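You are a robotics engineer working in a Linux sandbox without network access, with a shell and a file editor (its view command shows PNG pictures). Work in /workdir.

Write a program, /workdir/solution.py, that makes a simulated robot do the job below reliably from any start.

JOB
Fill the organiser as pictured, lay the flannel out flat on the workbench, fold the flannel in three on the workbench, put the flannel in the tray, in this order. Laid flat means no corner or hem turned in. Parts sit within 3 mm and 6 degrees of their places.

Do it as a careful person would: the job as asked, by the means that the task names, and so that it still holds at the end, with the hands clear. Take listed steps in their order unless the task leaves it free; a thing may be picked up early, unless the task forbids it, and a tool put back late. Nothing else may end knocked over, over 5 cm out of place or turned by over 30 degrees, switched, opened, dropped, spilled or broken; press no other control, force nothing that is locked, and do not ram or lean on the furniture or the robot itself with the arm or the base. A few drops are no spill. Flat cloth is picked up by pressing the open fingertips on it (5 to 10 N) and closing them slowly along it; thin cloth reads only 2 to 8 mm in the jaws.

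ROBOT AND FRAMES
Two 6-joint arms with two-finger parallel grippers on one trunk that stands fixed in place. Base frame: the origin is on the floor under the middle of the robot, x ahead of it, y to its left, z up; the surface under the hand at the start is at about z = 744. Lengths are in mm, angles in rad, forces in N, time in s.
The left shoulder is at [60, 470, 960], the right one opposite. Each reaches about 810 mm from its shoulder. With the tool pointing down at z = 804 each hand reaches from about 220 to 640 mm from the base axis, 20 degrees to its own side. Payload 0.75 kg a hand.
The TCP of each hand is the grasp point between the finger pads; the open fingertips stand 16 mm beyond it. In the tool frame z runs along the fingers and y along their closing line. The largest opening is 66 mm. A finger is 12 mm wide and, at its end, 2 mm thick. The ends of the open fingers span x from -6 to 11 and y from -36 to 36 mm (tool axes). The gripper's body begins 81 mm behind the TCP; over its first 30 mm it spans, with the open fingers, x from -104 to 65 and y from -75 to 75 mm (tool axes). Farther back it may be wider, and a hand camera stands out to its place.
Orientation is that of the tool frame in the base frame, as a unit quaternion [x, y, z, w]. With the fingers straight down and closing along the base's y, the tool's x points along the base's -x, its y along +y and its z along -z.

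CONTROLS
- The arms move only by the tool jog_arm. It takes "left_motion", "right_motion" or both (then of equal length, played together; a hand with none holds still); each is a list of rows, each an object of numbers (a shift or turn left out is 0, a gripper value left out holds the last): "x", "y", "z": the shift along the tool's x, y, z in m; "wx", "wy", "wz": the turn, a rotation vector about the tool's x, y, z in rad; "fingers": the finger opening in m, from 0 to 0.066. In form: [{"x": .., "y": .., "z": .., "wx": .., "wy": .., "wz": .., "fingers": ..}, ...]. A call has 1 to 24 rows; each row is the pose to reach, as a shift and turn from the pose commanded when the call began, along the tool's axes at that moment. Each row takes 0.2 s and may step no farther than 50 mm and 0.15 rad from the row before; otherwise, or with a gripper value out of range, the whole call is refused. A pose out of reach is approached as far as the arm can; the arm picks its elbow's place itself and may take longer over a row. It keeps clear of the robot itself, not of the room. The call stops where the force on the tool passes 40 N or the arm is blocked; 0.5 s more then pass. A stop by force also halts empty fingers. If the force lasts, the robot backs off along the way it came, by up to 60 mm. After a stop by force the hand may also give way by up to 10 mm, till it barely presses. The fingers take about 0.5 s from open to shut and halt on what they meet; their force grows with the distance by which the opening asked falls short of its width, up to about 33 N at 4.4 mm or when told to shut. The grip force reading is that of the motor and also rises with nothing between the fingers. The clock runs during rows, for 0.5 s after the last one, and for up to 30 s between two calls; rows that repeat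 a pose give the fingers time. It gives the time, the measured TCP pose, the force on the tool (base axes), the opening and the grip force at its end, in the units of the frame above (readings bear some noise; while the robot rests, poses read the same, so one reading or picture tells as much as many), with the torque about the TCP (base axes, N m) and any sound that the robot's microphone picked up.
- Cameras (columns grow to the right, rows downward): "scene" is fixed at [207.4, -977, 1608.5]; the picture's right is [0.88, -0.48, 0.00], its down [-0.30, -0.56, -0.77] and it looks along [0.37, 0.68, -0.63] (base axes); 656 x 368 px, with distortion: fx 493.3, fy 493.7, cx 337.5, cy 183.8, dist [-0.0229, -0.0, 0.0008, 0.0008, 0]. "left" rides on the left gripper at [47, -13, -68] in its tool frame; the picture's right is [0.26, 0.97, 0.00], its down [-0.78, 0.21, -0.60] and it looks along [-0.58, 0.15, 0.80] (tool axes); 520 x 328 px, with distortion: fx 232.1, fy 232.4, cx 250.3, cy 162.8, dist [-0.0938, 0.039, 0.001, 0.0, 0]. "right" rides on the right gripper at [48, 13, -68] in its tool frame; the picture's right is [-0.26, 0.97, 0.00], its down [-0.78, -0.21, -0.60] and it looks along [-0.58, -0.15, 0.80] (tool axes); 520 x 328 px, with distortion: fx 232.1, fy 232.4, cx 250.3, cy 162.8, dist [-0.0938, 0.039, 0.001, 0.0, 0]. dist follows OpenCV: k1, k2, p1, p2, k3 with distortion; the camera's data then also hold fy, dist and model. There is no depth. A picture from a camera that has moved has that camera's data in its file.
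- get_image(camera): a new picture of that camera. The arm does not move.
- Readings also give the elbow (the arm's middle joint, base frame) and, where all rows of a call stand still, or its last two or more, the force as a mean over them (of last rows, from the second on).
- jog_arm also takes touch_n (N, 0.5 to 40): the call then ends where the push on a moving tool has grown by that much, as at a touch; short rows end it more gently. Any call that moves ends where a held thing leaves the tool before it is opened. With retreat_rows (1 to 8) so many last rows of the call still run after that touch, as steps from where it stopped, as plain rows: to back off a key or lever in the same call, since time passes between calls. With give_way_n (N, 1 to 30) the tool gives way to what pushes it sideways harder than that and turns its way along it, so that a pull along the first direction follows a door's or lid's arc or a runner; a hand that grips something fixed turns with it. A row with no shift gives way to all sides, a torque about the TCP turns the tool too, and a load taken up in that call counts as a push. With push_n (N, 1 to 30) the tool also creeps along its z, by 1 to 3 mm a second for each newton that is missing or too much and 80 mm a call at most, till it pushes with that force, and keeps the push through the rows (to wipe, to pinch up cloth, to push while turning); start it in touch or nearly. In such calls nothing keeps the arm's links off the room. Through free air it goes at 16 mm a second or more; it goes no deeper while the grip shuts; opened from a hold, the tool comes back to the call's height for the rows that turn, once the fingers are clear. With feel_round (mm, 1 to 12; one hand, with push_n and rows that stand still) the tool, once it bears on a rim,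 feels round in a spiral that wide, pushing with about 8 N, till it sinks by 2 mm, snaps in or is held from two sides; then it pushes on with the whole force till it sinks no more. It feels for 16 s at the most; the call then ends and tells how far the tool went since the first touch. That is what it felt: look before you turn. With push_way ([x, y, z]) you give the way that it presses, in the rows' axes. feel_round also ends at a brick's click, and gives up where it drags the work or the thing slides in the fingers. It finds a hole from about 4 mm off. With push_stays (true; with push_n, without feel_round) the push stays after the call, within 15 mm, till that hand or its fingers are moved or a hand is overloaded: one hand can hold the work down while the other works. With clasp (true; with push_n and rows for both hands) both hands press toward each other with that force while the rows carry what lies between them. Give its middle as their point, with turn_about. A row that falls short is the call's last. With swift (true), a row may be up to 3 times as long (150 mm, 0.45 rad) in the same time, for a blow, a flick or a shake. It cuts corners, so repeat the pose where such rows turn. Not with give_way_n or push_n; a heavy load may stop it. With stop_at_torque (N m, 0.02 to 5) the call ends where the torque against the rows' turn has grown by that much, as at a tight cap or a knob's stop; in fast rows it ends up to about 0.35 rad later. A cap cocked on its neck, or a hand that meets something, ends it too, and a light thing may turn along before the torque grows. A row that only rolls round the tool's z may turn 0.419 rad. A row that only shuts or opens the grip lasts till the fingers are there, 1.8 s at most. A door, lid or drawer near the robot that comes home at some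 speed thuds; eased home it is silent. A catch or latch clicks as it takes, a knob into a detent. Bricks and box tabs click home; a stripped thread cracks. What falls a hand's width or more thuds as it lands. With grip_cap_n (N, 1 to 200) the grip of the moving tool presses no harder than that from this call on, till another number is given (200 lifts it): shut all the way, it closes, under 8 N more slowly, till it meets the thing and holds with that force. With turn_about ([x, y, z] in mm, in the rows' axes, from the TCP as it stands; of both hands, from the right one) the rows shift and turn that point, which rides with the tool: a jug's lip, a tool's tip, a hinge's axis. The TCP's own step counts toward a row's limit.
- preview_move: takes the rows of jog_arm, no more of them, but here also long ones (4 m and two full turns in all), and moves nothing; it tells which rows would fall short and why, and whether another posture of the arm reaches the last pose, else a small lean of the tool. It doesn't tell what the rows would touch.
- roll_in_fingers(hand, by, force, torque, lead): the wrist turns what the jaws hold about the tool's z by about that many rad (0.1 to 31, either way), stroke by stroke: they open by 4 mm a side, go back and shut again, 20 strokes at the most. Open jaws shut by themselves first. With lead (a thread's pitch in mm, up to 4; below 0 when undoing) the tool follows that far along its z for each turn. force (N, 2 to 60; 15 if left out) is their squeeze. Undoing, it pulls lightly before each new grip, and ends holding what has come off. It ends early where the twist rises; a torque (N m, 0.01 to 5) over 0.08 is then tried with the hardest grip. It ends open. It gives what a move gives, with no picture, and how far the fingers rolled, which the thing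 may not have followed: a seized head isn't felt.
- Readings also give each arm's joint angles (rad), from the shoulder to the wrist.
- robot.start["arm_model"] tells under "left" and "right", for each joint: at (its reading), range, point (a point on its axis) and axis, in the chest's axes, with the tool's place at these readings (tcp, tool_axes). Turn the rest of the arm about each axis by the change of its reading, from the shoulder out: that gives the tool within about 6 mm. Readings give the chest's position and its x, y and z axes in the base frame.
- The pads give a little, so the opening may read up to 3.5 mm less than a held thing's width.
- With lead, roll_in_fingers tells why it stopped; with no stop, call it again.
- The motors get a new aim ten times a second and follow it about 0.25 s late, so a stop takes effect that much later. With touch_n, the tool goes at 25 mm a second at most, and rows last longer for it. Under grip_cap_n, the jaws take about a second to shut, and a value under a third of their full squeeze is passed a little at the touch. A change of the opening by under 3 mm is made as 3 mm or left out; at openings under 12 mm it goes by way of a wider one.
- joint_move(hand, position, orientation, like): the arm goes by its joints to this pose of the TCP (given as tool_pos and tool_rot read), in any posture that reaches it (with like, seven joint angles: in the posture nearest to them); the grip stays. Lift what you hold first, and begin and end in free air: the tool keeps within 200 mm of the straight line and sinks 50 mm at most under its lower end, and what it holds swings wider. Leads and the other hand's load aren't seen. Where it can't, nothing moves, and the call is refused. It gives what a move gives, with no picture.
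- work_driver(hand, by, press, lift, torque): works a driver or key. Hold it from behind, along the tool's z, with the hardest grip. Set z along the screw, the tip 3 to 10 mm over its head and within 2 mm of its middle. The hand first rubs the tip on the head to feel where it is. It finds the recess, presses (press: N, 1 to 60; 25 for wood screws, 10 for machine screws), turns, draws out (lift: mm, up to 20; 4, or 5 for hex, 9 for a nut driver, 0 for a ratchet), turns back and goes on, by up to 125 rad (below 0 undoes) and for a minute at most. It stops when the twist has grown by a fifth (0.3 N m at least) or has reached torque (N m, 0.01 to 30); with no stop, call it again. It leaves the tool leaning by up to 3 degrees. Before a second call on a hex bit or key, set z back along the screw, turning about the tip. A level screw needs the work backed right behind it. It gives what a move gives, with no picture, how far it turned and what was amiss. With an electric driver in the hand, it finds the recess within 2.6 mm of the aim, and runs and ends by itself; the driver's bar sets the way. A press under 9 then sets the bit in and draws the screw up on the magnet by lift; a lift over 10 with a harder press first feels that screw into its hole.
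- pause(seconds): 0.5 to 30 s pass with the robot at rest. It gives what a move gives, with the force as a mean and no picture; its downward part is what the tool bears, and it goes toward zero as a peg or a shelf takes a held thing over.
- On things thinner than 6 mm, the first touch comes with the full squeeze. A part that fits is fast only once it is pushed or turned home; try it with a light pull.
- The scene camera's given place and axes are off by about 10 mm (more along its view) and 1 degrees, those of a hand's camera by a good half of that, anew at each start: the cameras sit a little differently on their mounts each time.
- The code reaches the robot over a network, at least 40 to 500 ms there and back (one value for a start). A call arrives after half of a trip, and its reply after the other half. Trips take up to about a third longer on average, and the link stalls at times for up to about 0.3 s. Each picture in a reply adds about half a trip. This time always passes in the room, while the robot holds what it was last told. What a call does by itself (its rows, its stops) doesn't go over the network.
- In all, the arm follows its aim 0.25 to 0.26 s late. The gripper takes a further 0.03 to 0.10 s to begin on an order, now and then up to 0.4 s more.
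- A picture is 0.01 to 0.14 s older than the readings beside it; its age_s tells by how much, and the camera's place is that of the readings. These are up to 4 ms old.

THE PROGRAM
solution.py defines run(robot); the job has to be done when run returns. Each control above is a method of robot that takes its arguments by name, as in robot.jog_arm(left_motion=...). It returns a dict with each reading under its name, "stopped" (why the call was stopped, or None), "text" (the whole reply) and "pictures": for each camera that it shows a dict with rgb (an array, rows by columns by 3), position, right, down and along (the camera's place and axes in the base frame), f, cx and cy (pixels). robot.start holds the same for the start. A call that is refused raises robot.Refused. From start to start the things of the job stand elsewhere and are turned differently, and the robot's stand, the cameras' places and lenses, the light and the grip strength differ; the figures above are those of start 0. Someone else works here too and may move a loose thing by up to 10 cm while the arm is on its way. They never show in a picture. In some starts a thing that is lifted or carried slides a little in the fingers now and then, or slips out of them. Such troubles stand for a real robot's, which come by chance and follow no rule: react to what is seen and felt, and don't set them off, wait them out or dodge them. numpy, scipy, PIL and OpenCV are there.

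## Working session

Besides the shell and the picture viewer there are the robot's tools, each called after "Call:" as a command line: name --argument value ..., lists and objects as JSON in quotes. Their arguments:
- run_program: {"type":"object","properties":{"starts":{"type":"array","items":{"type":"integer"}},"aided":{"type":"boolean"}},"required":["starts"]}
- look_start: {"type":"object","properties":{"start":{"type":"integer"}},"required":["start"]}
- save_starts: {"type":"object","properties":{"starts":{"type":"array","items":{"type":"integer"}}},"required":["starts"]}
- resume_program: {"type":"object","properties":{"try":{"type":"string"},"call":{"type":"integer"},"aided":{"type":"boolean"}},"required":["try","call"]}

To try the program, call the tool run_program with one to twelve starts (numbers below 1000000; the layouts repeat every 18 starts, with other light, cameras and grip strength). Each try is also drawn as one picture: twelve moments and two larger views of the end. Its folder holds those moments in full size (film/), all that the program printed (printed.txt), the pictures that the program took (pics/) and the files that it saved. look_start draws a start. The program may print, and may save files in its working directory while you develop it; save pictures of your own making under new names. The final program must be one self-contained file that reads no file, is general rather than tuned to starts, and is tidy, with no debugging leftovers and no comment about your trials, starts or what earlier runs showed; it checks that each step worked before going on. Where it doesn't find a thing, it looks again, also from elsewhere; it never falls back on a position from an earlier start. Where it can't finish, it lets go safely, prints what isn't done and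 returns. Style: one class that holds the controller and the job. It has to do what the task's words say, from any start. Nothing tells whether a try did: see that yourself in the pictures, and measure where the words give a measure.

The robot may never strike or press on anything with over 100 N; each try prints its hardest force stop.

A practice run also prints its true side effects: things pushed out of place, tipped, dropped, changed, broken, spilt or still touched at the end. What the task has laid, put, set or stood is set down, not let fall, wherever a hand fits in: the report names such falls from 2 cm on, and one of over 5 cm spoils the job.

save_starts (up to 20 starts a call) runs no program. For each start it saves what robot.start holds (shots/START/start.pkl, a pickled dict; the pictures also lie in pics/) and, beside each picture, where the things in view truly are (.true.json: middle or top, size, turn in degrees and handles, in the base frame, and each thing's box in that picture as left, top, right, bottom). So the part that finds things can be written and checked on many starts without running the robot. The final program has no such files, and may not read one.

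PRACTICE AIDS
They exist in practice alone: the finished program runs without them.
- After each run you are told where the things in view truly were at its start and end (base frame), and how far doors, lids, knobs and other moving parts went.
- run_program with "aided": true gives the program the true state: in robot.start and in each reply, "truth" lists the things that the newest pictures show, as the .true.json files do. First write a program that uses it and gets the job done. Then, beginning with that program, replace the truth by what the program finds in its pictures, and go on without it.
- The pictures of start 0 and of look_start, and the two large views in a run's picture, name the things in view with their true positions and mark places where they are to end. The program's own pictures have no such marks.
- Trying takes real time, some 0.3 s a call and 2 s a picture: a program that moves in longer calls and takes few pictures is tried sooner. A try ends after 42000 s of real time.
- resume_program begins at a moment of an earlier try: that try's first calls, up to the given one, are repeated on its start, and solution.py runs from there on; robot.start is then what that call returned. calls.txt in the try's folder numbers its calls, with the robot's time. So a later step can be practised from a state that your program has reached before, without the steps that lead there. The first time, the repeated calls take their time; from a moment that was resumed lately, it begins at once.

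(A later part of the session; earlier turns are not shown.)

```bash
cd /workdir && sed -n 1290,1700p solution.py
```

```text
    def set_down(self, name, goal):
        """Carry the held part to a pose on a level surface and lower it gently."""
        if self.carry(name, self.raised(goal, 18)):
            self.see_grasp(name)
            tool = goal @ inv(self.grasp)
            self.move("left", self.raised(tool, 5), speed=40)
            self.move("left", self.pressing("left", tool, 3), speed=15, free=False)
            self.parts[name] = goal

    def put_back(self, name):
        """Stand a part on a free spot of the board, if the hand still holds it."""
        if self.holds(name):
            spot, _ = next(self.free_spots(name))
            self.set_down(name, self.frame(spot, self.turn("Z", self.bearing(self.parts[name][:, 0]))))

    def plan_hold(self, name):
        """A grip with room both where the part stands and in its hole, or None."""
        square = self.SQUARE in self.SHAPES[name]
        holds = {spin: self.hold(name, spin, self.seat_lean(name)) for spin in range(-180, 180, 90 if square else 10)}
        symmetry = 180 if square else 360 if name in self.LABELS else 10
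        here, there = ({spin: self.room(name, pose @ hold, lift) for spin, hold in holds.items()}
                       for pose, lift in [(self.parts[name], 70), (self.seat(name), 100)])
        plans = [(min(here[first], there[last], 8) - (abs(first + 20) + abs(last + 20)) / 75, first, last)
                 for first in holds for last in holds
                 if (first - last) % symmetry == 0 and min(here[first], there[last] + self.GAP) > 2]
        for _, first, last in sorted(plans, reverse=True)[:20]:
            if self.allows("left", self.parts[name] @ holds[first]):
                self.parts[name] = self.parts[name] @ self.frame(rotation=self.turn("Z", first - last))
                return holds[last] if there[last] > min(max(there.values()) - 2, 2) else None
        return None

    def see_hole(self, view, name):
        """Correct the organiser's place by the rims that show round the held part. Tells whether any did."""
        covers = [(other, place, colour) for other, place in self.parts.items() for colour in self.SHAPES[other]]
        clear, seen = self.uncovered(view, covers), False
        empty = [other for other in self.HOLES if other not in self.seated]
        for names, reaches, spread in [(empty, (9, 5, 3, 2), (5, 5, 0, 0, 0, 0.02 * (len(empty) > 2))),
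                                       ([name], (3, 2), (1, 1, 0, 0, 0, 0))]:
            guess, rims = inv(self.landmark("organiser")) @ view.camera, self.hole_edges(names, 3)
            camera, _, count, share = self.fit_edges(view, view.grey, clear, guess, rims, reaches, spread)
            if count > 15 and share > 0.65:
                self.places["organiser"], seen = self.place_of(view.camera @ inv(camera)), True
        return seen

    def insert(self, name):
        """Line the held part up with its hole by sight and lower it in. Tells whether it went in."""
        def over(height, nudge=(0, 0)):
            return self.frame((*nudge, self.HOLE_DEPTH + height)) @ self.seat(name)

        def lower(heights, nudge=(0, 0)):
            self.follow({"left": [over(height, nudge) @ inv(self.grasp) for height in heights]}, free=False)
            self.parts[name] = self.tool("left") @ self.grasp
            return (over(0) - self.parts[name])[2, 3]

        if not self.carry(name, over(self.HOVER)):
            return False
        for nudge in [(0, 0), (0, 0), (1, 0), (-1, 0), (0, 1), (0, -1)]:
            self.settle({"left": over(self.HOVER) @ inv(self.grasp)}, 2.5, self.grasp[:3, 3], 2)
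            view = self.see_grasp(name)
            self.parts[name] = self.tool("left") @ self.grasp
            if not (self.holds(name) and self.see_hole(view, name)
                    and self.room(name, over(-self.HOLE_DEPTH) @ inv(self.grasp)) > -self.GAP):
                return False
            self.move("left", over(4, nudge) @ inv(self.grasp), speed=35)
            self.settle({"left": over(3, nudge) @ inv(self.grasp)}, 0.8, self.grasp[:3, 3], 5)
            if any(lower(heights, nudge) > 3 for heights in [(1, -1, -3, -4.5), (-5.5,), (-6,), (-6.5,)]):
                lower(np.linspace(-8, -self.HOLE_DEPTH - 2, 5))
                self.seated.append(name)
                self.see_grasp(name)
                self.seated.remove(name)
                if (lower([-self.HOLE_DEPTH - 2.5]) > 0.7 * self.HOLE_DEPTH
                        and norm((self.parts[name] - over(0))[:2, 3]) < 4.5):
                    return True
            self.move("left", over(self.HOVER) @ inv(self.grasp), speed=40)
        return False

    def check_seat(self, name):
        """Look at a part in its hole. Gives by how much its label has yet to turn, or None if it is not seated."""
        seat, front = self.seat(name), self.places["organiser"][2]
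        self.seated = list({*self.seated, name})
        target = self.apply(seat, (0, 0, self.size(name)[0] / 2))
        views = self.circle(target, 190, (front + 22, front - 22), -22)
        pose, share = self.refine(views, name, seat, (3, 3, 3, 0.03, 0.03, 0.05))
        jammed = [seat @ self.frame((0, 0, 14), self.turn("ZYZ", way, 12, -way)) @ self.frame((0, 0, -11))
                  for way in range(0, 360, 60) if share < 0.62 and name == "cup"]
        cocked = [self.refine(views, name, guess, (3, 3, 3, 0.1, 0.1, 0.05)) for guess in jammed]
        if (share < 0.45 or norm((pose - seat)[:3, 3]) > 5 or self.tilt(pose) > 6
                or any(self.tilt(rival) > 8 and fit > share + 0.07 for rival, fit in cocked)):
            self.seated.remove(name)
            return None
        self.parts[name] = self.frame(pose[:3, 3], seat[:3, :3])
        if name not in self.LABELS:
            return 0.0
        labelled, doubt = self.read_label(views, name, pose)
        if doubt > 8:
            labelled, doubt = self.read_label(views + self.circle(target, 190, (80, -90, -160), -15), name, pose)
        angle = self.wrap(front - self.bearing(labelled[:, 0]), 180 if self.SQUARE in self.SHAPES[name] else 360)
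        return angle if doubt < max(abs(angle), 8) else 0.0

    def vacant_holes(self):
        """Look at the organiser as a whole and give the parts whose outlines do not show in their holes."""
        front = self.places["organiser"][2]
        views = self.circle(self.apply(self.landmark("organiser"), (0, 0, 15)), 215, (front + 22, front - 22), -22)
        shares = {name: self.refine(views, name, self.seat(name), (2, 2, 2, 0.01, 0.01, 0.02))[1]
                  for name in self.HOLES}
        return [name for name, share in shares.items() if share < 0.37]

    def turn_in_hole(self, name, angle):
        """Turn a seated round part by the angle, or as far as its neighbours leave room for."""
        seat, lean, spins = self.seat(name), self.seat_lean(name), np.arange(-200, 150, 5)
        rooms = np.array([self.room(name, seat @ self.hold(name, spin, lean)) for spin in spins])
        plans = [(min(rooms[np.abs(spins - first - turn / 2) <= abs(turn) / 2 + 2.5].min(), 3) + abs(turn) / 60
                  - abs(first + turn / 2 + 20) / 1000, first, turn)
                 for turn in angle * np.array([1, 0.5, 0.34, 0.25]) for first in spins if -200 <= first + turn < 145]
        _, first, turn = max(plans)
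        if self.pick(name, self.hold(name, first, lean)):
            start = self.raised(self.tool("left") @ self.grasp, 1)
            self.follow({"left": [start @ self.frame(rotation=self.turn("Z", step)) @ inv(self.grasp)
                                  for step in np.linspace(0, turn, int(abs(turn) / 5) + 3)]}, free=False)
        self.let_go(name)

    def face_front(self, name):
        """Turn a part in its hole till the label is to the front. Tells whether it sits there like that."""
        for turns in range(7):
            angle = self.check_seat(name)
            if angle is None or abs(angle) < 3.2 + turns / 3:
                return angle is not None
            self.turn_in_hole(name, angle)
        raise self.Trouble(f"the {name} would not turn in its hole")

    def place(self, name):
        """Bring one part into its hole, beginning anew whenever a step has not worked."""
        for _ in range(8):
            self.inspect(name)
            hold = self.plan_hold(name) if self.tilt(self.parts[name]) < 40 else None
            if hold is None:
                self.reposition(name)
                continue
            taken = self.pick(name, hold)
            if taken and not self.insert(name):
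                self.put_back(name)
            self.let_go(name)
            if taken and self.face_front(name):
                return
            self.find_again("left", "organiser")
        raise self.Trouble(f"the {name} would not go into its hole")

    # ------------------------------------------------------------------ seeing the flannel

    LENGTH, WIDTH, THICKNESS = 390.0, 245.0, 3.0
    FOLDED_ONCE, FOLDED = 268.0, 136.0
    # The shortest hem that has room for both hands.
    NARROWEST = 155.0
    CELL = 2.0

    def on_bench(self, x, y, yaw=0.0):
        return self.frame((x, y, self.bench), self.turn("Z", yaw))

    def map_cloth(self, views, height=THICKNESS):
        """The flannel from above, with the pose and size of a rectangle round it; None if too little of it shows."""
        points = self.grid(self.frame((480, 0, self.bench + height)), (400, 660), self.CELL)
        painted = self.paint(views, "flannel", points)
        mask = cv2.morphologyEx((painted > 0).astype(np.uint8), cv2.MORPH_CLOSE, np.ones((3, 3), np.uint8))
        contours = cv2.findContours(mask, cv2.RETR_EXTERNAL, cv2.CHAIN_APPROX_NONE)[0]
        contour = max(contours, key=cv2.contourArea, default=None)
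        if contour is None or cv2.contourArea(contour) < 1000:
            return None
        mask = cv2.drawContours(np.zeros_like(mask), [contour], 0, 1, -1)
        outline = points[contour[:, 0, 1], contour[:, 0, 0]]
        centre, size, angle = cv2.minAreaRect(outline[:, :2].astype(np.float32))
        boxes = [(self.wrap(angle + 90 * quarter, 180), np.roll(size, quarter)) for quarter in (0, 1)]
        yaw, size = min(boxes, key=lambda box: abs(box[1][1] - self.WIDTH - 12) + 0.35 * abs(box[0]))
        return SimpleNamespace(
            views=views, points=points[mask > 0], outline=outline, pose=self.on_bench(*centre, yaw), size=size,
            depths=cv2.distanceTransform(mask, cv2.DIST_L2, 5)[mask > 0] * self.CELL,
            unseen=points[(cv2.dilate(mask, np.ones((9, 9), np.uint8)) > 0) & (painted == 0)],
            share=mask.sum() * self.CELL ** 2 / (self.LENGTH * self.WIDTH))

    def roughness(self, cloth, points):
        """How much the shading changes at points of the flannel; it is small where one layer lies flat."""
        total, count = 0.0, 1e-3
        for view in cloth.views:
            shade = np.log(cv2.GaussianBlur(view.grey, (0, 0), 1.0) + 10)
            pixels = self.project(view, points[:, None] + [(3, 0, 0), (-3, 0, 0), (0, 3, 0), (0, -3, 0)])
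            clear = self.sample(cv2.erode(view.clear, np.ones((7, 7))), pixels).min(1)
            total, count = total + clear * np.ptp(self.sample(shade, pixels), axis=1), count + clear
        return 100 * total / count

    def cloth_corners(self, cloth):
        """The outline's sharp corners in turn, each with its place, the two ways its edges go and its roughness."""
        outline, corners = cloth.outline, []
        arms = [self.unit(np.roll(outline, shift, 0) - outline) for shift in (14, -14)]
        sharpness = np.where(np.cross(*arms)[:, 2] < 0, (arms[0] * arms[1]).sum(1), -1)
        while sharpness.max() > -0.5:
            at = sharpness.argmax()
            sharpness[(at + np.arange(-14, 15)) % len(outline)] = -1
            edges = [outline[(at + way * np.arange(4, 20)) % len(outline)] for way in (-1, 1)]
            ways = [self.unit(edge[8:].mean(0) - edge[:8].mean(0)) for edge in edges]
            shares = np.linalg.lstsq(np.c_[ways[0], -ways[1]], edges[1].mean(0) - edges[0].mean(0), rcond=None)[0]
            place = outline[at] + (edges[0].mean(0) + shares[0] * ways[0] - outline[at]).clip(-5, 5)
            close = (norm(cloth.points - place, axis=1) < 70) & (cloth.depths > 9)
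            rough = np.percentile(np.r_[self.roughness(cloth, cloth.points[close]), 99], 85)
            corners.append(SimpleNamespace(at=at, place=place, ways=ways, rough=rough))
        return sorted(corners, key=lambda corner: corner.at)

    def see_cloth(self, near, hand="left"):
        """Look round a point, and if need be all over the bench, till the flannel's whole outline has been seen."""
        elsewhere = [self.on_bench(x, y)[:3, 3] for y in (100, -100, -300, 300) for x in (350, 600)]
        views, cloth = [], None
        for count in range(10):
            spot = near if count < 2 else cloth.unseen[len(cloth.unseen) // 2] if cloth else elsewhere.pop(0)
            views += filter(None, [self.visit(hand, spot, 380, self.SIDE[hand] * (-90, -10, 50)[count % 3], 20)])
            cloth = self.map_cloth(views) if count and views else None
            if cloth and len(cloth.unseen) < 12 * count:
                break
        self.park(hand)
        if cloth is None:
            raise self.Trouble("the flannel was not found")
        self.cloth = cloth
        return cloth

    def drift(self, view, point):
        """How far a close picture shows the flannel round a point to be off its map; None if it is gone."""
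        points, play = self.grid(self.frame(point), 62, 1), 18
        before, now = (cv2.morphologyEx(self.paint(views, "flannel", points), cv2.MORPH_CLOSE, np.ones((21, 21)))
                       for views in (self.cloth.views, [view]))
        now = now[play:-play, play:-play]
        scores = cv2.matchTemplate(np.sign(before - 1e-3), now, cv2.TM_CCORR)
        shifts = -self.grid(self.frame(), play, 1).reshape(-1, 3)
        scores = scores.ravel() / (np.abs(now).sum() + 1) - norm(shifts, axis=1) / 400
        return shifts[scores.argmax()] if scores.max() > 0.75 else None

    def end_corners(self, cloth, end):
        """Where the edges of a flat or folded flannel meet at its far (1) or near (-1) end, by hand."""
        pose, size, corners = cloth.pose, cloth.size, {}
        for hand, side in self.SIDE.items():
            x, y, _ = (self.apply(inv(pose), cloth.outline) * [end, side, 1]).T
            on_end = (x > 0) & (np.abs(size[1] / 2 - y - 50) < 20)
            on_side = (y > 0) & (np.abs(size[0] / 2 - x - 40) < 20)
            reach = [np.median(np.r_[values, whole / 2]) + 1 for values, whole in zip((x[on_end], y[on_side]), size)]
            corners[hand] = self.apply(pose, (end * reach[0], side * reach[1], 0))
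        return corners

    def dent(self, cloth):
        """How far the flannel falls short, at the most, of the straight edges between its four corners."""
        far, near = (self.end_corners(cloth, end) for end in (1, -1))
        corners = np.array([far["left"], far["right"], near["right"], near["left"]])
        edges = np.linspace(corners, np.roll(corners, 1, 0), 20).reshape(-1, 3)
        return max(norm((cloth.points - point)[:, :2], axis=1).min() for point in edges)

    def is_oblong(self, cloth, length, within, dent):
        """Whether the flannel shows as a rectangle of its full width and this length."""
        far, near = (self.end_corners(cloth, end) for end in (1, -1))
        misfits = [norm(far[hand] - near[hand]) - length for hand in self.HANDS]
        misfits += [norm(hem["left"] - hem["right"]) - self.WIDTH for hem in (far, near)]
        return np.abs(misfits).max() < within and self.dent(cloth) < dent

    def find_hems(self, cloth):
        """The short sides that lie free, flattest first: their corners by hand, and whether far (1) or near (-1)."""
        corners, hems = self.cloth_corners(cloth), []
        for right, left in zip(corners, corners[1:] + corners[:1]):
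            pose = self.hem_pose({"left": left.place, "right": right.place})
            x, y, _ = self.apply(inv(pose), cloth.points).T
            band = (np.abs(y) < 100) & (np.abs(x + 28) < 18)
            if (abs(norm(left.place - right.place) - self.WIDTH + 10) < 25 and x[np.abs(y) < 100].max(initial=0) < 20
                    and band.sum() * self.CELL ** 2 > 0.85 * 200 * 36):
                rough = np.percentile(self.roughness(cloth, cloth.points[(x > -60) & (cloth.depths > 9)]), 92)
                end = 1 if pose[0, 0] > 0 else -1
                hems.append((rough, dict(zip(self.HANDS[::end], (left.place, right.place))), end))
        return [(hem, end) for rough, hem, end in sorted(hems, key=lambda item: item[0]) if rough < 6]

    def makeshift_hems(self, cloth):
        """For a flannel with no free hem, the two outermost points of each end that is wide enough; the wider first."""
        hems = []
        for end in (1, -1):
            x, y, _ = self.apply(inv(cloth.pose), cloth.outline).T
            hem = {hand: cloth.outline[np.argmax(end * x + side * y)] for hand, side in self.SIDE.items()}
            hems.append((norm(hem["left"] - hem["right"]), hem, end))
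        return [(hem, end) for width, hem, end in sorted(hems, key=lambda item: -item[0]) if width > self.NARROWEST]

    def hem_pose(self, hem):
        """The pose of the middle of a hem, with y toward its left corner."""
        yaw = self.wrap(self.bearing(hem["left"] - hem["right"]) - 90)
        return self.on_bench(*(hem["left"] + hem["right"])[:2] / 2, yaw)

    def margins(self, points, overhang=0):
        """How far points on the bench lie from its front edge and from what stands on it."""
        flat = points.reshape(-1, 3) * [1, 1, 0] + [0, 0, self.bench]
        margins = [self.apply(inv(self.front), flat)[:, 0] + overhang]
        for name in self.places:
            excess = np.abs(self.apply(inv(self.landmark(name)), flat))[:, :2] - self.LANDMARKS[name][:2]
            margins.append(self.outside(*excess.T))
        return np.min(margins, axis=0).reshape(points.shape[:-1])

    def find_front(self, views):
        """Find the front edge of the bench, from more pictures if these do not show it."""
        for y in (200, 0, None):
            from_above = [view for view in views if view.camera[0, 3] > 320]
            edge = self.find_border(from_above, "bench", self.on_bench(230, 50), 600)
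            if edge is not None:
                self.front = edge @ self.frame((4, 0, 0))
                return
            if y is not None:
                views = views + self.circle(self.on_bench(300, y)[:3, 3], 400, (-150, -90), 10)
                self.park("left")
        raise self.Trouble("the edge of the workbench was not found")

    def tray_is_gone(self, views):
        """Whether the pictures show bare bench where the tray was."""
        return np.mean(self.paint(views, "bench", self.grid(self.landmark("tray"), (140, 95), 5)) > 0) > 0.03

    def see_lane(self):
        """Look at the flannel again, and plan the lane anew if the tray has been moved."""
        cloth = self.see_cloth(self.lane[:3, 3])
        if self.tray_is_gone(cloth.views):
            self.find_again("right", "tray")
            self.park("right")
            self.plan_lane()
        return cloth

    def plan_lane(self):
        """Choose where the flannel is to lie flat: with room all round, and its far corners near to both arms."""
        best, step = -np.inf, 4
        for yaw in range(-20, 21, 2):
            pose = self.on_bench(450, 50, yaw)
            points = self.grid(pose, 400, step)
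            shape = np.ones([round(size / step) + 1 for size in (self.LENGTH, self.WIDTH)], np.uint8)
            room = cv2.erode(self.margins(points).astype(np.float32), shape, borderValue=-999)
            reach = np.max([norm(points + pose[:3, :3] @ (self.LENGTH / 2, side * self.SPAN / 2, 0)
                                 - self.arms[hand].shoulder[:3, 3], axis=-1)
                            for hand, side in self.SIDE.items()], axis=0)
            beside = self.margins(points + pose[:3, :3] @ (-100, -self.WIDTH / 2, 0))
            scores = 8 * np.minimum(room, 14) + 2 * np.minimum(room, 28) + 1.5 * np.minimum(beside, 42) - reach
            if scores.max() > best:
                best, self.lane = scores.max(), self.frame(points.reshape(-1, 3)[scores.argmax()], pose[:3, :3])

    # ------------------------------------------------------------------ handling the flannel

    # With a corner pinched in each hand: the distance between the fingertips, and how far they are from the hem.
    SPAN, BITE = 192.0, 22.0
    SHORTEST_REACH, EASY_REACH = 208.0, 650.0
    # How much length the flannel's sag takes up when it is dragged by a raised hem.
    SLACK = 29.0
    # An opening at which pinched cloth comes free.
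    LOOSE = 40.0

    def tip_pose(self, point, yaw, pitch=0.0):
        """The tool pose that has the fingertips at a point."""
        return self.frame(point, self.downward(yaw, pitch)) @ self.frame(-self.TIP)

    def touch_pose(self, hand, point, yaw, ignore=(), divide=None):
        """A free tool pose with both fingertips on the cloth round a point, pitched as little as will do; or None.

        The hand keeps to its own side of the x axis of `divide`, if that is given.
        """
        point, body = np.r_[point[:2], self.bench + self.THICKNESS], self.hand_points(50)
        options = itertools.product(range(-39, 40, 3), range(-18, 19, 6)) if self.stretch(hand, point) < 730 else []
        for pitch, astray in sorted(options, key=lambda option: abs(option[0]) + 3 * abs(option[1])):
            pose = self.tip_pose(point, yaw + astray, pitch)
            if (self.reaches(hand, pose) and self.at_ease(hand, self.raised(pose, 40))
                    and self.clears_deck(hand, self.frame((-12, 0, -25)) @ pose)
                    and (divide is None or min(self.apply(inv(divide) @ pose, body)[:, 1] * self.SIDE[hand]) > 15)
                    and self.clearance(pose, 50, ["bench", *ignore]) > 2):
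                return pose
        return None

    def stretch(self, hand, point):
        return norm((point - self.arms[hand].shoulder[:3, 3])[:2])

    def leaning(self, hand, point, rotation):
        """The tool pose with the fingertips at a point, leant as far as the arm's reach or the deck's edge needs."""
        def leant(axis, angle):
            return self.frame(point, Rotation.from_rotvec(axis * angle).as_matrix() @ rotation) @ self.frame(-self.TIP)

        outward = self.unit(np.cross(point - self.arms[hand].shoulder[:3, 3], [0, 0, 1]))
        leans = np.arange(0, 1.2, 0.035)
        for lean in leans:
            pose = leant(outward, lean)
            if self.at_ease(hand, pose) and self.joints(hand, pose)[1] < self.arms[hand].limits[1, 1]:
                break
        poses = [pose] + [leant(np.array([0, 1, 0]), angle) for angle in leans[:18]]
        return next((pose for pose in poses if self.clears_deck(hand, self.frame((-8, 0, -8)) @ pose)), poses[-1])

    def press(self, poses, opening, force):
        """Take a last look at the cloth and press the open fingertips on it. Tells whether it was still there."""
        self.travel({hand: [self.raised(pose, height) for height in (150, 80)] for hand, pose in poses.items()},
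                    180, dict.fromkeys(poses, opening), grip_cap_n=200)
        for hand, pose in poses.items():
            shift = self.drift(self.look(hand), self.apply(pose, self.TIP))
            if shift is None:
                return False
            self.arms[hand].drift = self.frame(shift)
        poses = {hand: self.arms[hand].drift @ pose for hand, pose in poses.items()}
        self.travel({hand: [self.raised(pose, 20)] for hand, pose in poses.items()}, 80, free=False)
        for _ in range(2):
            self.travel({hand: [self.pressing(hand, pose, force)] for hand, pose in poses.items()}, 40, free=False)
            for hand, pose in poses.items():
                rise = np.clip((self.tool(hand) - pose)[2, 3], -6, 8)
                poses[hand], self.arms[hand].drift = self.raised(pose, rise), self.raised(self.arms[hand].drift, rise)
        return True

    def pinch(self, poses, opening, force, least):
        """Press the open fingertips on the cloth and close them slowly. `poses` gives the tool poses for an opening.

        Tells whether the fingers of every hand have stopped short of the least opening.
        """
        hands = poses(opening)
        if not self.press(hands, opening, force):
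            return False
        for _ in range(4):
```

```bash
cd /workdir && sed -n 1700,2100p solution.py
```

```text
        for _ in range(4):
            openings = np.r_[np.arange(min(self.arms[hand].opening for hand in hands) - 4, 3, -4), 0, 0]
            paths = {hand: [self.pressing(hand, self.arms[hand].drift @ poses(width)[hand], force)
                            for width in openings] for hand in hands}
            if not self.follow(paths, dict.fromkeys(hands, openings), free=False):
                break
        return self.holding_cloth(hands, least)

    def pinch_corners(self, poses, end):
        """Pinch up both corners of a hem. The hands draw in meanwhile, so as not to pull it from under each other."""
        def drawn_in(opening):
            shift = end * (opening - 50) / 4
            return {hand: pose @ self.frame((0, self.SIDE[hand] * shift, 0)) for hand, pose in poses.items()}

        return self.pinch(drawn_in, 50, 7, 0.8)

    def holding_cloth(self, hands, least=0.8):
        return all(self.arms[hand].opening > least for hand in hands)

    def lead_cloth(self, stops, speed=70, turning_back=1):
        """Move the hands that hold cloth through a list of poses by hand. Tells whether all have kept hold of it.

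        If one loses it within the first few stops they go back; later on the other one lays it down by going on.
        """
        start = {hand: self.raised(self.tool(hand), 8) for hand in stops[0]}
        for count, poses in enumerate(stops):
            for _ in range(3):
                if not self.travel({hand: [pose] for hand, pose in poses.items()}, speed, free=False):
                    break
            if count < turning_back and not self.holding_cloth(poses):
                way_back = stops[:count][::-1] + [start]
                self.travel({hand: [stop[hand] for stop in way_back] for hand in poses}, speed, free=False)
                return False
        return self.holding_cloth(start)

    def plan_slide(self, points, change):
        """The first of some points by which a hand can slide the flannel, with the best hand and its poses."""
        turn = np.clip(self.bearing(change[:, 0]), -60, 60)
        for point in points:
            shift, plans = self.apply(change, point) - point, []
            for hand, yaw in itertools.product(self.HANDS, range(-90, 91, 15)):
                poses = (self.touch_pose(hand, point + shift * share, yaw + turn * share, ["tray", "board"])
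                         for share in np.linspace(0, 1, 5))
                poses = list(itertools.takewhile(lambda pose: pose is not None, poses))
                if len(poses) == 5:
                    room = min(self.clearance(pose, ignore=["bench"]) for pose in poses)
                    plans.append((min(room, 15) - 100 * max(pose[2, 2] for pose in poses) - abs(yaw) / 30, hand, poses))
            if plans:
                return point, *max(plans, key=lambda plan: plan[0])[1:]
        raise self.Trouble("the flannel is out of reach")

    def slide(self, points, change):
        """Press open fingers on one of some points of the flannel and slide it along the bench by a change of pose."""
        point, hand, poses = self.plan_slide(points, change)
        shift = self.apply(change, point) - point
        if self.press({hand: poses[0]}, self.WIDE, 5):
            goal = self.apply(self.tool(hand), self.TIP) + shift
            poses = [self.pressing(hand, self.arms[hand].drift @ pose, 5) for pose in poses]
            self.move(hand, *poses, speed=50, free=False)
            lag = (goal - self.apply(self.tool(hand), self.TIP)).clip(-10, 10) * [1, 1, 0]
            self.move(hand, self.frame(lag) @ poses[-1], speed=50, free=False)
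            self.move(hand, self.raised(self.tool(hand), 60), speed=80, free=False)
        self.park(hand)

    def pull_to(self, pose, length, goal):
        """Slide the flat or folded flannel from a pose to a goal by its leading part, so that it does not buckle."""
        way = self.apply(inv(pose), goal[:3, 3])
        inner = np.array([length / 2 - 65, self.WIDTH / 2 - 65, 1])
        leading = way / np.abs(way / inner).max(initial=1e-6)
        self.slide(self.apply(pose, np.linspace(leading, np.zeros(3), 5)), goal @ inv(pose))

    def corner_poses(self, hem, end):
        """Tool poses for pinching up the corners of a far (1) or near (-1) hem across; None if there is no room."""
        frame, poses = self.hem_pose(hem), {}
        for hand, side in self.SIDE.items():
            point = hem[hand] - 11 * (end * frame[:3, 0] + side * frame[:3, 1])
            overhang = 11 - self.apply(inv(self.front), point)[0]
            pose = self.touch_pose(hand, point + max(overhang, 0) * self.front[:3, 0],
                                   self.bearing(frame[:, 0]) - side * (90 - 45 * end), divide=frame)
            if pose is None or overhang > 10:
                return None
            poses[hand] = pose
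        return poses if abs(self.bearing(frame[:, 0])) < 35 else None

    def least_shift(self, points, works):
        """The least shift that keeps points on free bench and passes a test, if possible with some play all round."""
        step, cells = 6, sorted(itertools.product(range(-22, 23), repeat=2), key=norm)

        @functools.cache
        def passes(x, y):
            return bool(works(np.array([x, y, 0.0]) * step))

        for play, margin, overhang in [(1, 2, 0), (1, -2, 28), (0, -8, 32)]:
            for x, y in cells:
                if (self.margins(points[::4] + [x * step, y * step, 0], overhang).min() > margin and passes(x, y)
                        and all(passes(x + way, y) and passes(x, y + way) for way in (-play, play))):
                    return self.frame((x * step, y * step, 0))
        raise self.Trouble("there is no room to take hold of the flannel")

    def into_reach(self, change, hem, end, points):
        """The change of the flannel's pose, close to a given one, after which both corners of a hem can be pinched."""
        def works(shift):
            return self.corner_poses({hand: self.apply(change, corner) + shift for hand, corner in hem.items()}, end)

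        return self.least_shift(self.apply(change, points), works) @ change

    def along_hem(self, frame, ahead, height, yaw=45.0, pitch=-8.0, span=SPAN):
        """Poses for both hands that hold a hem's corners ahead of a frame on the bench."""
        return {hand: self.leaning(hand, self.apply(self.arms[hand].drift @ frame, (ahead, side * span / 2, height)),
                                   self.downward(self.bearing(frame[:, 0]) - side * yaw, pitch))
                for hand, side in self.SIDE.items()}

    def release(self, *hands, opening=54):
        """Open the fingers just above the bench and take the hands away."""
        self.grip(dict.fromkeys(hands, opening), 6)
        self.travel({hand: [self.raised(self.tool(hand), 50) @ self.frame((0, 0, -30))] for hand in hands}, 80)
        self.grip(dict.fromkeys(hands, self.WIDE))
        self.park(*hands)

    def apart(self, frame, height, span, wider):
        """Poses along a hem with each hand as much farther out as it has room for, and a little ahead."""
        options = [self.along_hem(frame, more / 6, height, span=span + more) for more in np.linspace(wider, 0, 7)]
        return {hand: next((poses for poses in options if self.has_room(hand, poses[hand])), options[-1])[hand]
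                for hand in self.HANDS}

    def has_room(self, hand, pose):
        return self.reaches(hand, pose) and self.clearance(pose, self.LOOSE, ["bench"]) > 3

    def smooth(self, frame, span):
        """Let go of a hem that has been laid down, and stroke the pleats out of its corners."""
        self.grip(dict.fromkeys(self.HANDS, 24), 4)
        for wider in (0, 90):
            poses = self.apart(frame, self.THICKNESS, span, wider)
            self.travel({hand: [self.pressing(hand, pose, 2)] for hand, pose in poses.items()}, 40, free=False)
        self.travel({hand: [self.raised(self.tool(hand), 15)] for hand in self.HANDS}, 60, free=False)

    def lay_out(self, hem, end):
        """Hang the flannel up by its pinched far (1) or near (-1) hem and trail it out along the lane."""
        span = np.interp(norm(hem["left"] - hem["right"]), (self.NARROWEST, 218), (self.NARROWEST - 25, self.SPAN))
        start, stop = self.hem_pose(hem), functools.partial(self.along_hem, span=span)
        for short in range(0, 120, 4):
            far = self.lane @ self.frame((self.LENGTH / 2 - self.BITE - short, 0, 0))
            if all(itertools.starmap(self.has_room, stop(far, 0, 15).items())):
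                break
        stops = [stop(start, -end * ahead, height, 90 - 45 * end) for ahead, height in [(25, 50), (70, 220)]]
        if end < 0:
            stops.append(stop(start, 90, 330, 90, -24))
        stops += [stop(far, max(ahead, self.SHORTEST_REACH + 20 - far[0, 3]), height)
                  for ahead, height in [(-390, 420), (-350, 340), (-160, 165)]]
        if self.lead_cloth(stops + [self.apart(far, 15, span, 24)], 110):
            if all(itertools.starmap(self.has_room, stop(far, 0, self.THICKNESS).items())):
                self.smooth(far, span)

    def hang_up(self, hems):
        """Lay the flannel out by a free hem, or first slide it to where both hands can take that hem."""
        for hem, end in hems[:1 + (self.cloth.share > 0.9)]:
            poses = self.corner_poses(hem, end)
            if poses:
                if self.pinch_corners(poses, end):
                    self.lay_out(hem, end)
                self.release(*self.HANDS, opening=self.LOOSE)
                return
        hem, end = hems[0]
        pose = self.hem_pose(hem)
        depths = np.abs(self.apply(inv(pose), self.cloth.outline)[:, 0])
        ahead = np.clip(depths.max() - self.LENGTH / 2 - 10, 20, 100) if end > 0 else 20 - self.LENGTH / 2
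        goal = self.lane @ self.frame((ahead, 0, 0))
        change = self.into_reach(goal @ inv(pose), hem, end, self.cloth.outline[depths < 120])
        inner = self.cloth.points[self.cloth.depths > self.cloth.depths.max() / 3]
        middle = self.apply(pose, (-end * depths.max() / 2, -20, 0))
        self.slide([inner[norm(inner - middle + (nearer, 0, 0), axis=1).argmin()] for nearer in (0, 40, 80)], change)

    def unroll(self):
        """Slide the flannel across the lane, which draws out what is tucked under."""
        side = 1 if self.place_of(inv(self.lane) @ self.cloth.pose)[1] < 0 else -1
        self.pull_to(self.cloth.pose, self.LENGTH, self.lane @ self.frame((20, 40 * side, 0)))

    def spread(self):
        """Lay the flannel out flat in the lane."""
        for _ in range(9):
            cloth = self.cloth
            pose = self.hem_pose(self.end_corners(cloth, 1)) @ self.frame((-self.LENGTH / 2 - 3, 0, 0))
            astray = norm(self.untwist(inv(self.lane) @ pose) * [1, 1, 0, 0, 0, 200]) > 10
            margin = self.margins(cloth.outline).min()
            if self.is_oblong(cloth, self.LENGTH + 3, 14, 14) and (margin > -3 or not astray):
                return
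            hems = self.find_hems(cloth)
            if cloth.share > 0.75 and margin < 3 and astray and any(end > 0 for _, end in hems):
                self.pull_to(pose, self.LENGTH, self.lane)
            elif hems := hems or self.makeshift_hems(cloth):
                self.hang_up(hems)
            else:
                self.unroll()
            self.see_lane()
        raise self.Trouble("the flannel would not lie flat")

    def fold_over(self, hem, end, distance, height):
        """Take the pinched far (1) or near (-1) hem over in an arc and lay it down so far along the flannel.

        By the near hem, the flannel is first drawn in, so that its far corners come within easy reach.
        """
        frame = self.hem_pose(hem)

        def stop(ahead, above, share, span=self.SPAN):
            return self.along_hem(frame, -end * ahead, above, 90 + 90 * end * (share - 0.5),
                                  -8 - 16 * np.sqrt(4 * share * (1 - share)), span)

        def swept(hand, step):
            poses = [stop(distance - 28 + 7 * step, height + rise, 1, self.SPAN + wider)[hand]
                     for wider in (8 * step, 4 * step, 0) for rise in (0, 6, 12)]
            return next((pose for pose in poses if self.clearance(pose, 54, ["bench"]) > 4), poses[-1])

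        stops = [stop(35, 35, 0), stop(0.33 * distance, 80, 0.3)]
        if end < 0:
            beyond = max(itertools.starmap(self.stretch, self.end_corners(self.cloth, 1).items())) - self.EASY_REACH
            from_edge = self.apply(inv(self.front), frame[:3, 3])[0]
            back = np.clip(min(1.5 * beyond - 50, frame[0, 3] - self.SHORTEST_REACH, 48 + from_edge), 0, 60)
            stops = [stop(self.BITE, 40, 0), stop(-back, 110, 0)]
            frame = frame @ self.frame((-back - self.BITE - self.SLACK, 0, 0))
        stops += [stop(0.5 * distance, 95, 0.5), stop(0.7 * distance, 75, 0.8), stop(distance - 28, height, 1)]
        if self.lead_cloth(stops, turning_back=2 if end < 0 else 4):
            self.follow({hand: [swept(hand, step) for step in range(1, 9)] for hand in self.HANDS},
                        dict.fromkeys(self.HANDS, np.minimum(np.arange(1, 9) * 12, 36)), free=False)

    def fold(self, end):
        """Fold in the near (-1) third, or the far (1) one over it. Tells whether the outline is then right."""
        before, after = (self.LENGTH, self.FOLDED_ONCE) if end < 0 else (self.FOLDED_ONCE, self.FOLDED)
        for _ in range(4):
            pose = self.cloth.pose
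            hem, other = (self.end_corners(self.cloth, way) for way in (end, -end))
            length = norm((self.hem_pose(hem) - self.hem_pose(other))[:3, 3])
            poses = self.corner_poses(hem, end)
            if poses is None:
                turn = self.place_of(inv(pose) @ self.lane)[2]
                change = pose @ self.frame(rotation=self.turn("Z", turn - np.clip(turn, -4, 4))) @ inv(pose)
                self.pull_to(pose, length, self.into_reach(change, hem, end, self.cloth.outline) @ pose)
            else:
                if self.pinch_corners(poses, end):
                    self.fold_over(hem, end, length if end > 0 else length - 141, 21 if end > 0 else 14)
                self.release(*self.HANDS)
            if not self.is_oblong(self.see_lane(), before, 22, 16):
                break
        return self.is_oblong(self.cloth, after, 22, 16)

    # ------------------------------------------------------------------ the flannel into the tray

    # How far from its end the inner fingertip pins the folded flannel.
    SCOOP = 46.0

    def scooping(self, end, flip, opening):
        """The tool pose that has one fingertip on the folded flannel and the other on the bench beyond its end."""
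        roll = np.degrees(np.arcsin(3 * self.THICKNESS / max(opening, 28)))
        pinned = self.dangling(end, flip, -self.SCOOP, 3 * self.THICKNESS, roll)
        return pinned @ self.frame((0, -flip * max(opening, 8) / 2, 0))

    def dangling(self, frame, flip, ahead, height, roll=0.0):
        """The tool pose that holds an end of the folded flannel square across a frame's x axis."""
        return frame @ self.frame((ahead, 0, height), self.downward(90 * flip, 0, roll * flip)) @ self.frame(-self.TIP)

    def dangle_along(self, hand, frame, flip, stops):
        """Such poses for a list of stops, each rolled as the reach needs; None if one is out of reach."""
        poses, extras = [], sorted(range(-48, 49, 4), key=abs)
        for ahead, height, roll in stops:
            options = (self.dangling(frame, flip, ahead, height, roll + extra) for extra in extras)
            usable = (pose for pose in options if self.reaches(hand, pose) and self.at_ease(hand, pose))
            poses.append(next(usable, None))
        return None if any(pose is None for pose in poses) else poses

    def into_tray(self, hand, flip, heading):
        """Poses that trail the hanging flannel out along the tray, the way that is nearest to a heading; or None."""
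        x, y, yaw = self.places["tray"]
        frame = self.on_bench(x, y, heading + self.wrap(yaw - heading, 180))
        return self.dangle_along(hand, frame, flip, [(-175, 255, 0), (-30, 168, 0), (99, 16, 15)])

    def plan_stowing(self, shift):
        """The hand, end and way into the tray that need the least turn and lean, were the flannel shifted; or None."""
        far, near = (self.end_corners(self.cloth, way) for way in (1, -1))
        gape, ignore = (self.SCOOP + 7, ["bench", "tray"]) if self.at_tray(self.cloth) else (self.SCOOP + 12, ["bench"])
        plans = []
        for hand, (corner, side), flip, heading in itertools.product(self.HANDS, self.SIDE.items(), (1, -1), (0, 180)):
            x, y, _ = (far[corner] + near[corner]) / 2 + shift
            end = self.on_bench(x, y, self.bearing(side * self.cloth.pose[:, 1]))
            grip = self.scooping(end, flip, gape)
            if self.reaches(hand, grip) and self.clearance(grip, gape, ignore) > 0:
                lift = self.dangle_along(hand, end, flip, [(-36, 60, 15), (-40, 160, 0), (-50, 255, 0)])
                lay = self.into_tray(hand, flip, heading)
                if lift and lay:
                    turn = self.joints(hand, lay[0])[5] - self.joints(hand, lift[-1])[5]
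                    bunched = max(self.FOLDED - 10 - norm(far[corner] - near[corner]), 0)
                    plans.append((abs(turn) / 10 + sum(pose[2, 2] for pose in lift + lay) + bunched / 10,
                                  hand, end, flip, gape, heading, lift))
        return min(plans, key=lambda plan: plan[0])[1:] if plans else None

    def at_tray(self, cloth):
        return norm((self.landmark("tray") - cloth.pose)[:2, 3]) < 100

    def in_tray(self, cloth):
        """Whether the flannel's outline lies within the tray's rim."""
        excess = np.abs(self.apply(inv(self.landmark("tray")), cloth.outline))[:, :2] - self.LANDMARKS["tray"][:2]
        return excess.max() < 0

    def carry_over(self, hand, end, flip, gape, heading, lift):
        """Push up an end of the folded flannel against the fingertip that pins it, lift it and lay it in the tray."""
        lay = self.into_tray(hand, flip, heading)
        if (self.pinch(lambda opening: {hand: self.scooping(end, flip, opening)}, gape, 8, 5.5)
                and self.lead_cloth([{hand: pose} for pose in lift + lay[:1]])):
            view = self.look(hand)
            if self.tray_is_gone([view]):
                self.relocate([view], "tray")
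            self.lead_cloth([{hand: pose} for pose in self.into_tray(hand, flip, heading) or lay], turning_back=0)
        self.release(hand, opening=self.LOOSE)

    def bring_to_tray(self):
        """Carry the folded flannel to the tray, or first slide it to where a hand can take one of its ends."""
        plan, pose = self.plan_stowing(np.zeros(3)), self.cloth.pose
        if plan:
            self.carry_over(*plan)
        else:
            self.pull_to(pose, self.FOLDED, self.least_shift(self.cloth.outline, self.plan_stowing) @ pose)

    def stow(self):
        """Put the folded flannel in the tray, again if it lands untidily. Tells whether it lies there, still folded."""
        for _ in range(6):
            self.find_again("right", "tray")
            self.bring_to_tray()
            cloth = self.see_cloth((self.landmark("tray") + self.cloth.pose)[:3, 3] / 2, "right")
            self.relocate(cloth.views, "tray")
            if self.at_tray(cloth):
                cloth = self.cloth = self.map_cloth(cloth.views, self.LANDMARKS["tray"][3])
            neat = self.is_oblong(cloth, self.FOLDED, 27, 24)
            if neat and self.in_tray(cloth) or not (neat or self.at_tray(cloth)):
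                return neat
        return False

    # ------------------------------------------------------------------ the job

    STEPS = ("fill the organiser", "lay the flannel out flat", "fold it in three", "put it in the tray")

    def fill(self):
        """Seat the parts in the leaflet's order, then see again to any that gave trouble or is not in its hole."""
        postponed = []
        for name in self.HOLES:
            try:
                self.place(name)
            except self.Trouble:
                postponed.append(name)
        for name in dict.fromkeys(postponed + self.vacant_holes()):
            if not self.face_front(name):
                self.place(name)
        self.park("left")
        self.grip({"left": self.WIDE})

    def put_away_flannel(self):
        """Spread, fold and stow the flannel; it is spread anew if a later step leaves it untidy."""
        for _ in range(3):
            self.done = 1
            self.spread()
            self.done = 2
            if self.fold(-1) and self.fold(1):
                self.done = 3
                if self.stow():
                    return
        raise self.Trouble("the flannel would not stay neatly folded")

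    def let_go_safely(self):
        """Set down whatever the hands hold and take them clear."""
        if self.held:
            self.put_back(self.held)
            self.let_go(self.held)
        shut = [hand for hand, arm in self.arms.items() if arm.opening < 15]
        if shut:
            drops = {hand: max(self.clearance(self.tool(hand)) - 18, 0) for hand in shut}
            self.travel({hand: [self.raised(self.tool(hand), -min(drops.values()))] for hand in shut}, 70, free=False)
            self.release(*shut)
        self.park(*self.HANDS)

    def work(self):
        views = self.survey()
        self.fill()
        self.done = 1
        self.find_front(views + self.see_cloth(self.apply(self.landmark("board"), (40, -290, 0))).views)
        self.plan_lane()
        self.put_away_flannel()

    def run(self):
        """Do the job. Whatever ends it early, say what is left undone and let go."""
        try:
            self.work()
        except Exception as trouble:
            print(f"Not done: {'; '.join(self.STEPS[self.done:])} ({trouble}).")
            self.let_go_safely()
        else:
            print("The job is done.")


def run(robot):
    FacialJob(robot).run()
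```

```bash
cd /workdir && cat build.py && tail -c 200 src/20_arm* | cat -A | tail -4 && head -3 src/30_pictures* && head -3 src/40_calib* && head -3 src/45_clear*
```

```text
"""build.py                 -> final solution.py
   build.py exp.py [run mark] -> dev solution (dev.py + exp.py's main(job)); with run/mark embeds the state for resume_program"""
import sys,glob,pickle,base64,zlib,re
body=''.join(open(f).read() for f in sorted(glob.glob('src/*.py'))).rstrip()+'\n'
open('job.py','w').write(body)
if len(sys.argv)==1:
    body=re.sub(r'(?m)^ *self\.(say|st|mark|note_cloth)\(.*\n','',body).replace(' as e:',':')
    open('solution.py','w').write(body+'\n\ndef run(robot):\n    FacialJob(robot).run()\n')
elif sys.argv[1]!='-':
    s=body+open('dev.py').read()+open(sys.argv[1]).read()
    if len(sys.argv)>2:
        n,st=pickle.load(open(f'runs/{sys.argv[2]}/log.pkl','rb'))['marks'][sys.argv[3]]
        n+=int(open(f'runs/{sys.argv[2]}/calls.txt').read().strip().split('\n')[-1].split()[0])-len(pickle.load(open(f'runs/{sys.argv[2]}/log.pkl','rb'))['log'])+1
        s+=f"\nFROM={dict(flat=1,fold1=2,fold2=3).get(sys.argv[3],0)}"; s+=f'\nSTATE={base64.b64encode(zlib.compress(pickle.dumps(st)))!r}\n'; print('resume at call',n)
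    open('solution.py','w').write(s); compile(s,'s','exec')
hand].opening, opening, rows + 1)[1:]$
                   for hand, opening in openings.items()}$
        return self.send({hand: [self.arms[hand].aim] * rows for hand in openings}, fingers, **options)$
    # ------------------------------------------------------------------ pictures

    BENCH_TINT = np.array([6.0, -14.0])
    # ------------------------------------------------------------------ calibration

    # Half length, half width, the heights of foot and top over the bench, and how far the foot is set in.

    # ------------------------------------------------------------------ keeping clear
```

```bash
cd /workdir && for f in src/30_pictures.py src/40_calib.py; do sed -i '1i\\' $f; done && python3 build.py && diff tmp/solution_before.py solution.py; grep -n -B2 -A1 -- '# -------' solution.py | grep -v '^--' | cut -c1-60 | head -60; python3 -c "import solution; print('ok')"
```

```text
343a344
> 
496a498
> 
46-        return cls.frame(picture["position"], Rotation.fr
47-
48:    # ---------------------------------------------------
49-
119-        return x, information
120-
121:    # --------------------------------------------------
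122-
343-        return self.send({hand: [self.arms[hand].aim] * 
344-
345:    # --------------------------------------------------
346-
497-        return total / count
498-
499:    # --------------------------------------------------
500-
772-        return views
773-
774:    # --------------------------------------------------
775-
816-        return self.distances(self.apply(pose, self.hand
817-
818:    # --------------------------------------------------
819-
1085-                np.abs(self.wrap(rivals - best, 180 if 
1086-
1087:    # -------------------------------------------------
1088-
1438-        raise self.Trouble(f"the {name} would not go in
1439-
1440:    # -------------------------------------------------
1441-
1627-                best, self.lane = scores.max(), self.fr
1628-
1629:    # -------------------------------------------------
1630-
1944-        return self.is_oblong(self.cloth, after, 22, 16
1945-
1946:    # -------------------------------------------------
1947-
2034-        return False
2035-
2036:    # -------------------------------------------------
2037-
ok
```

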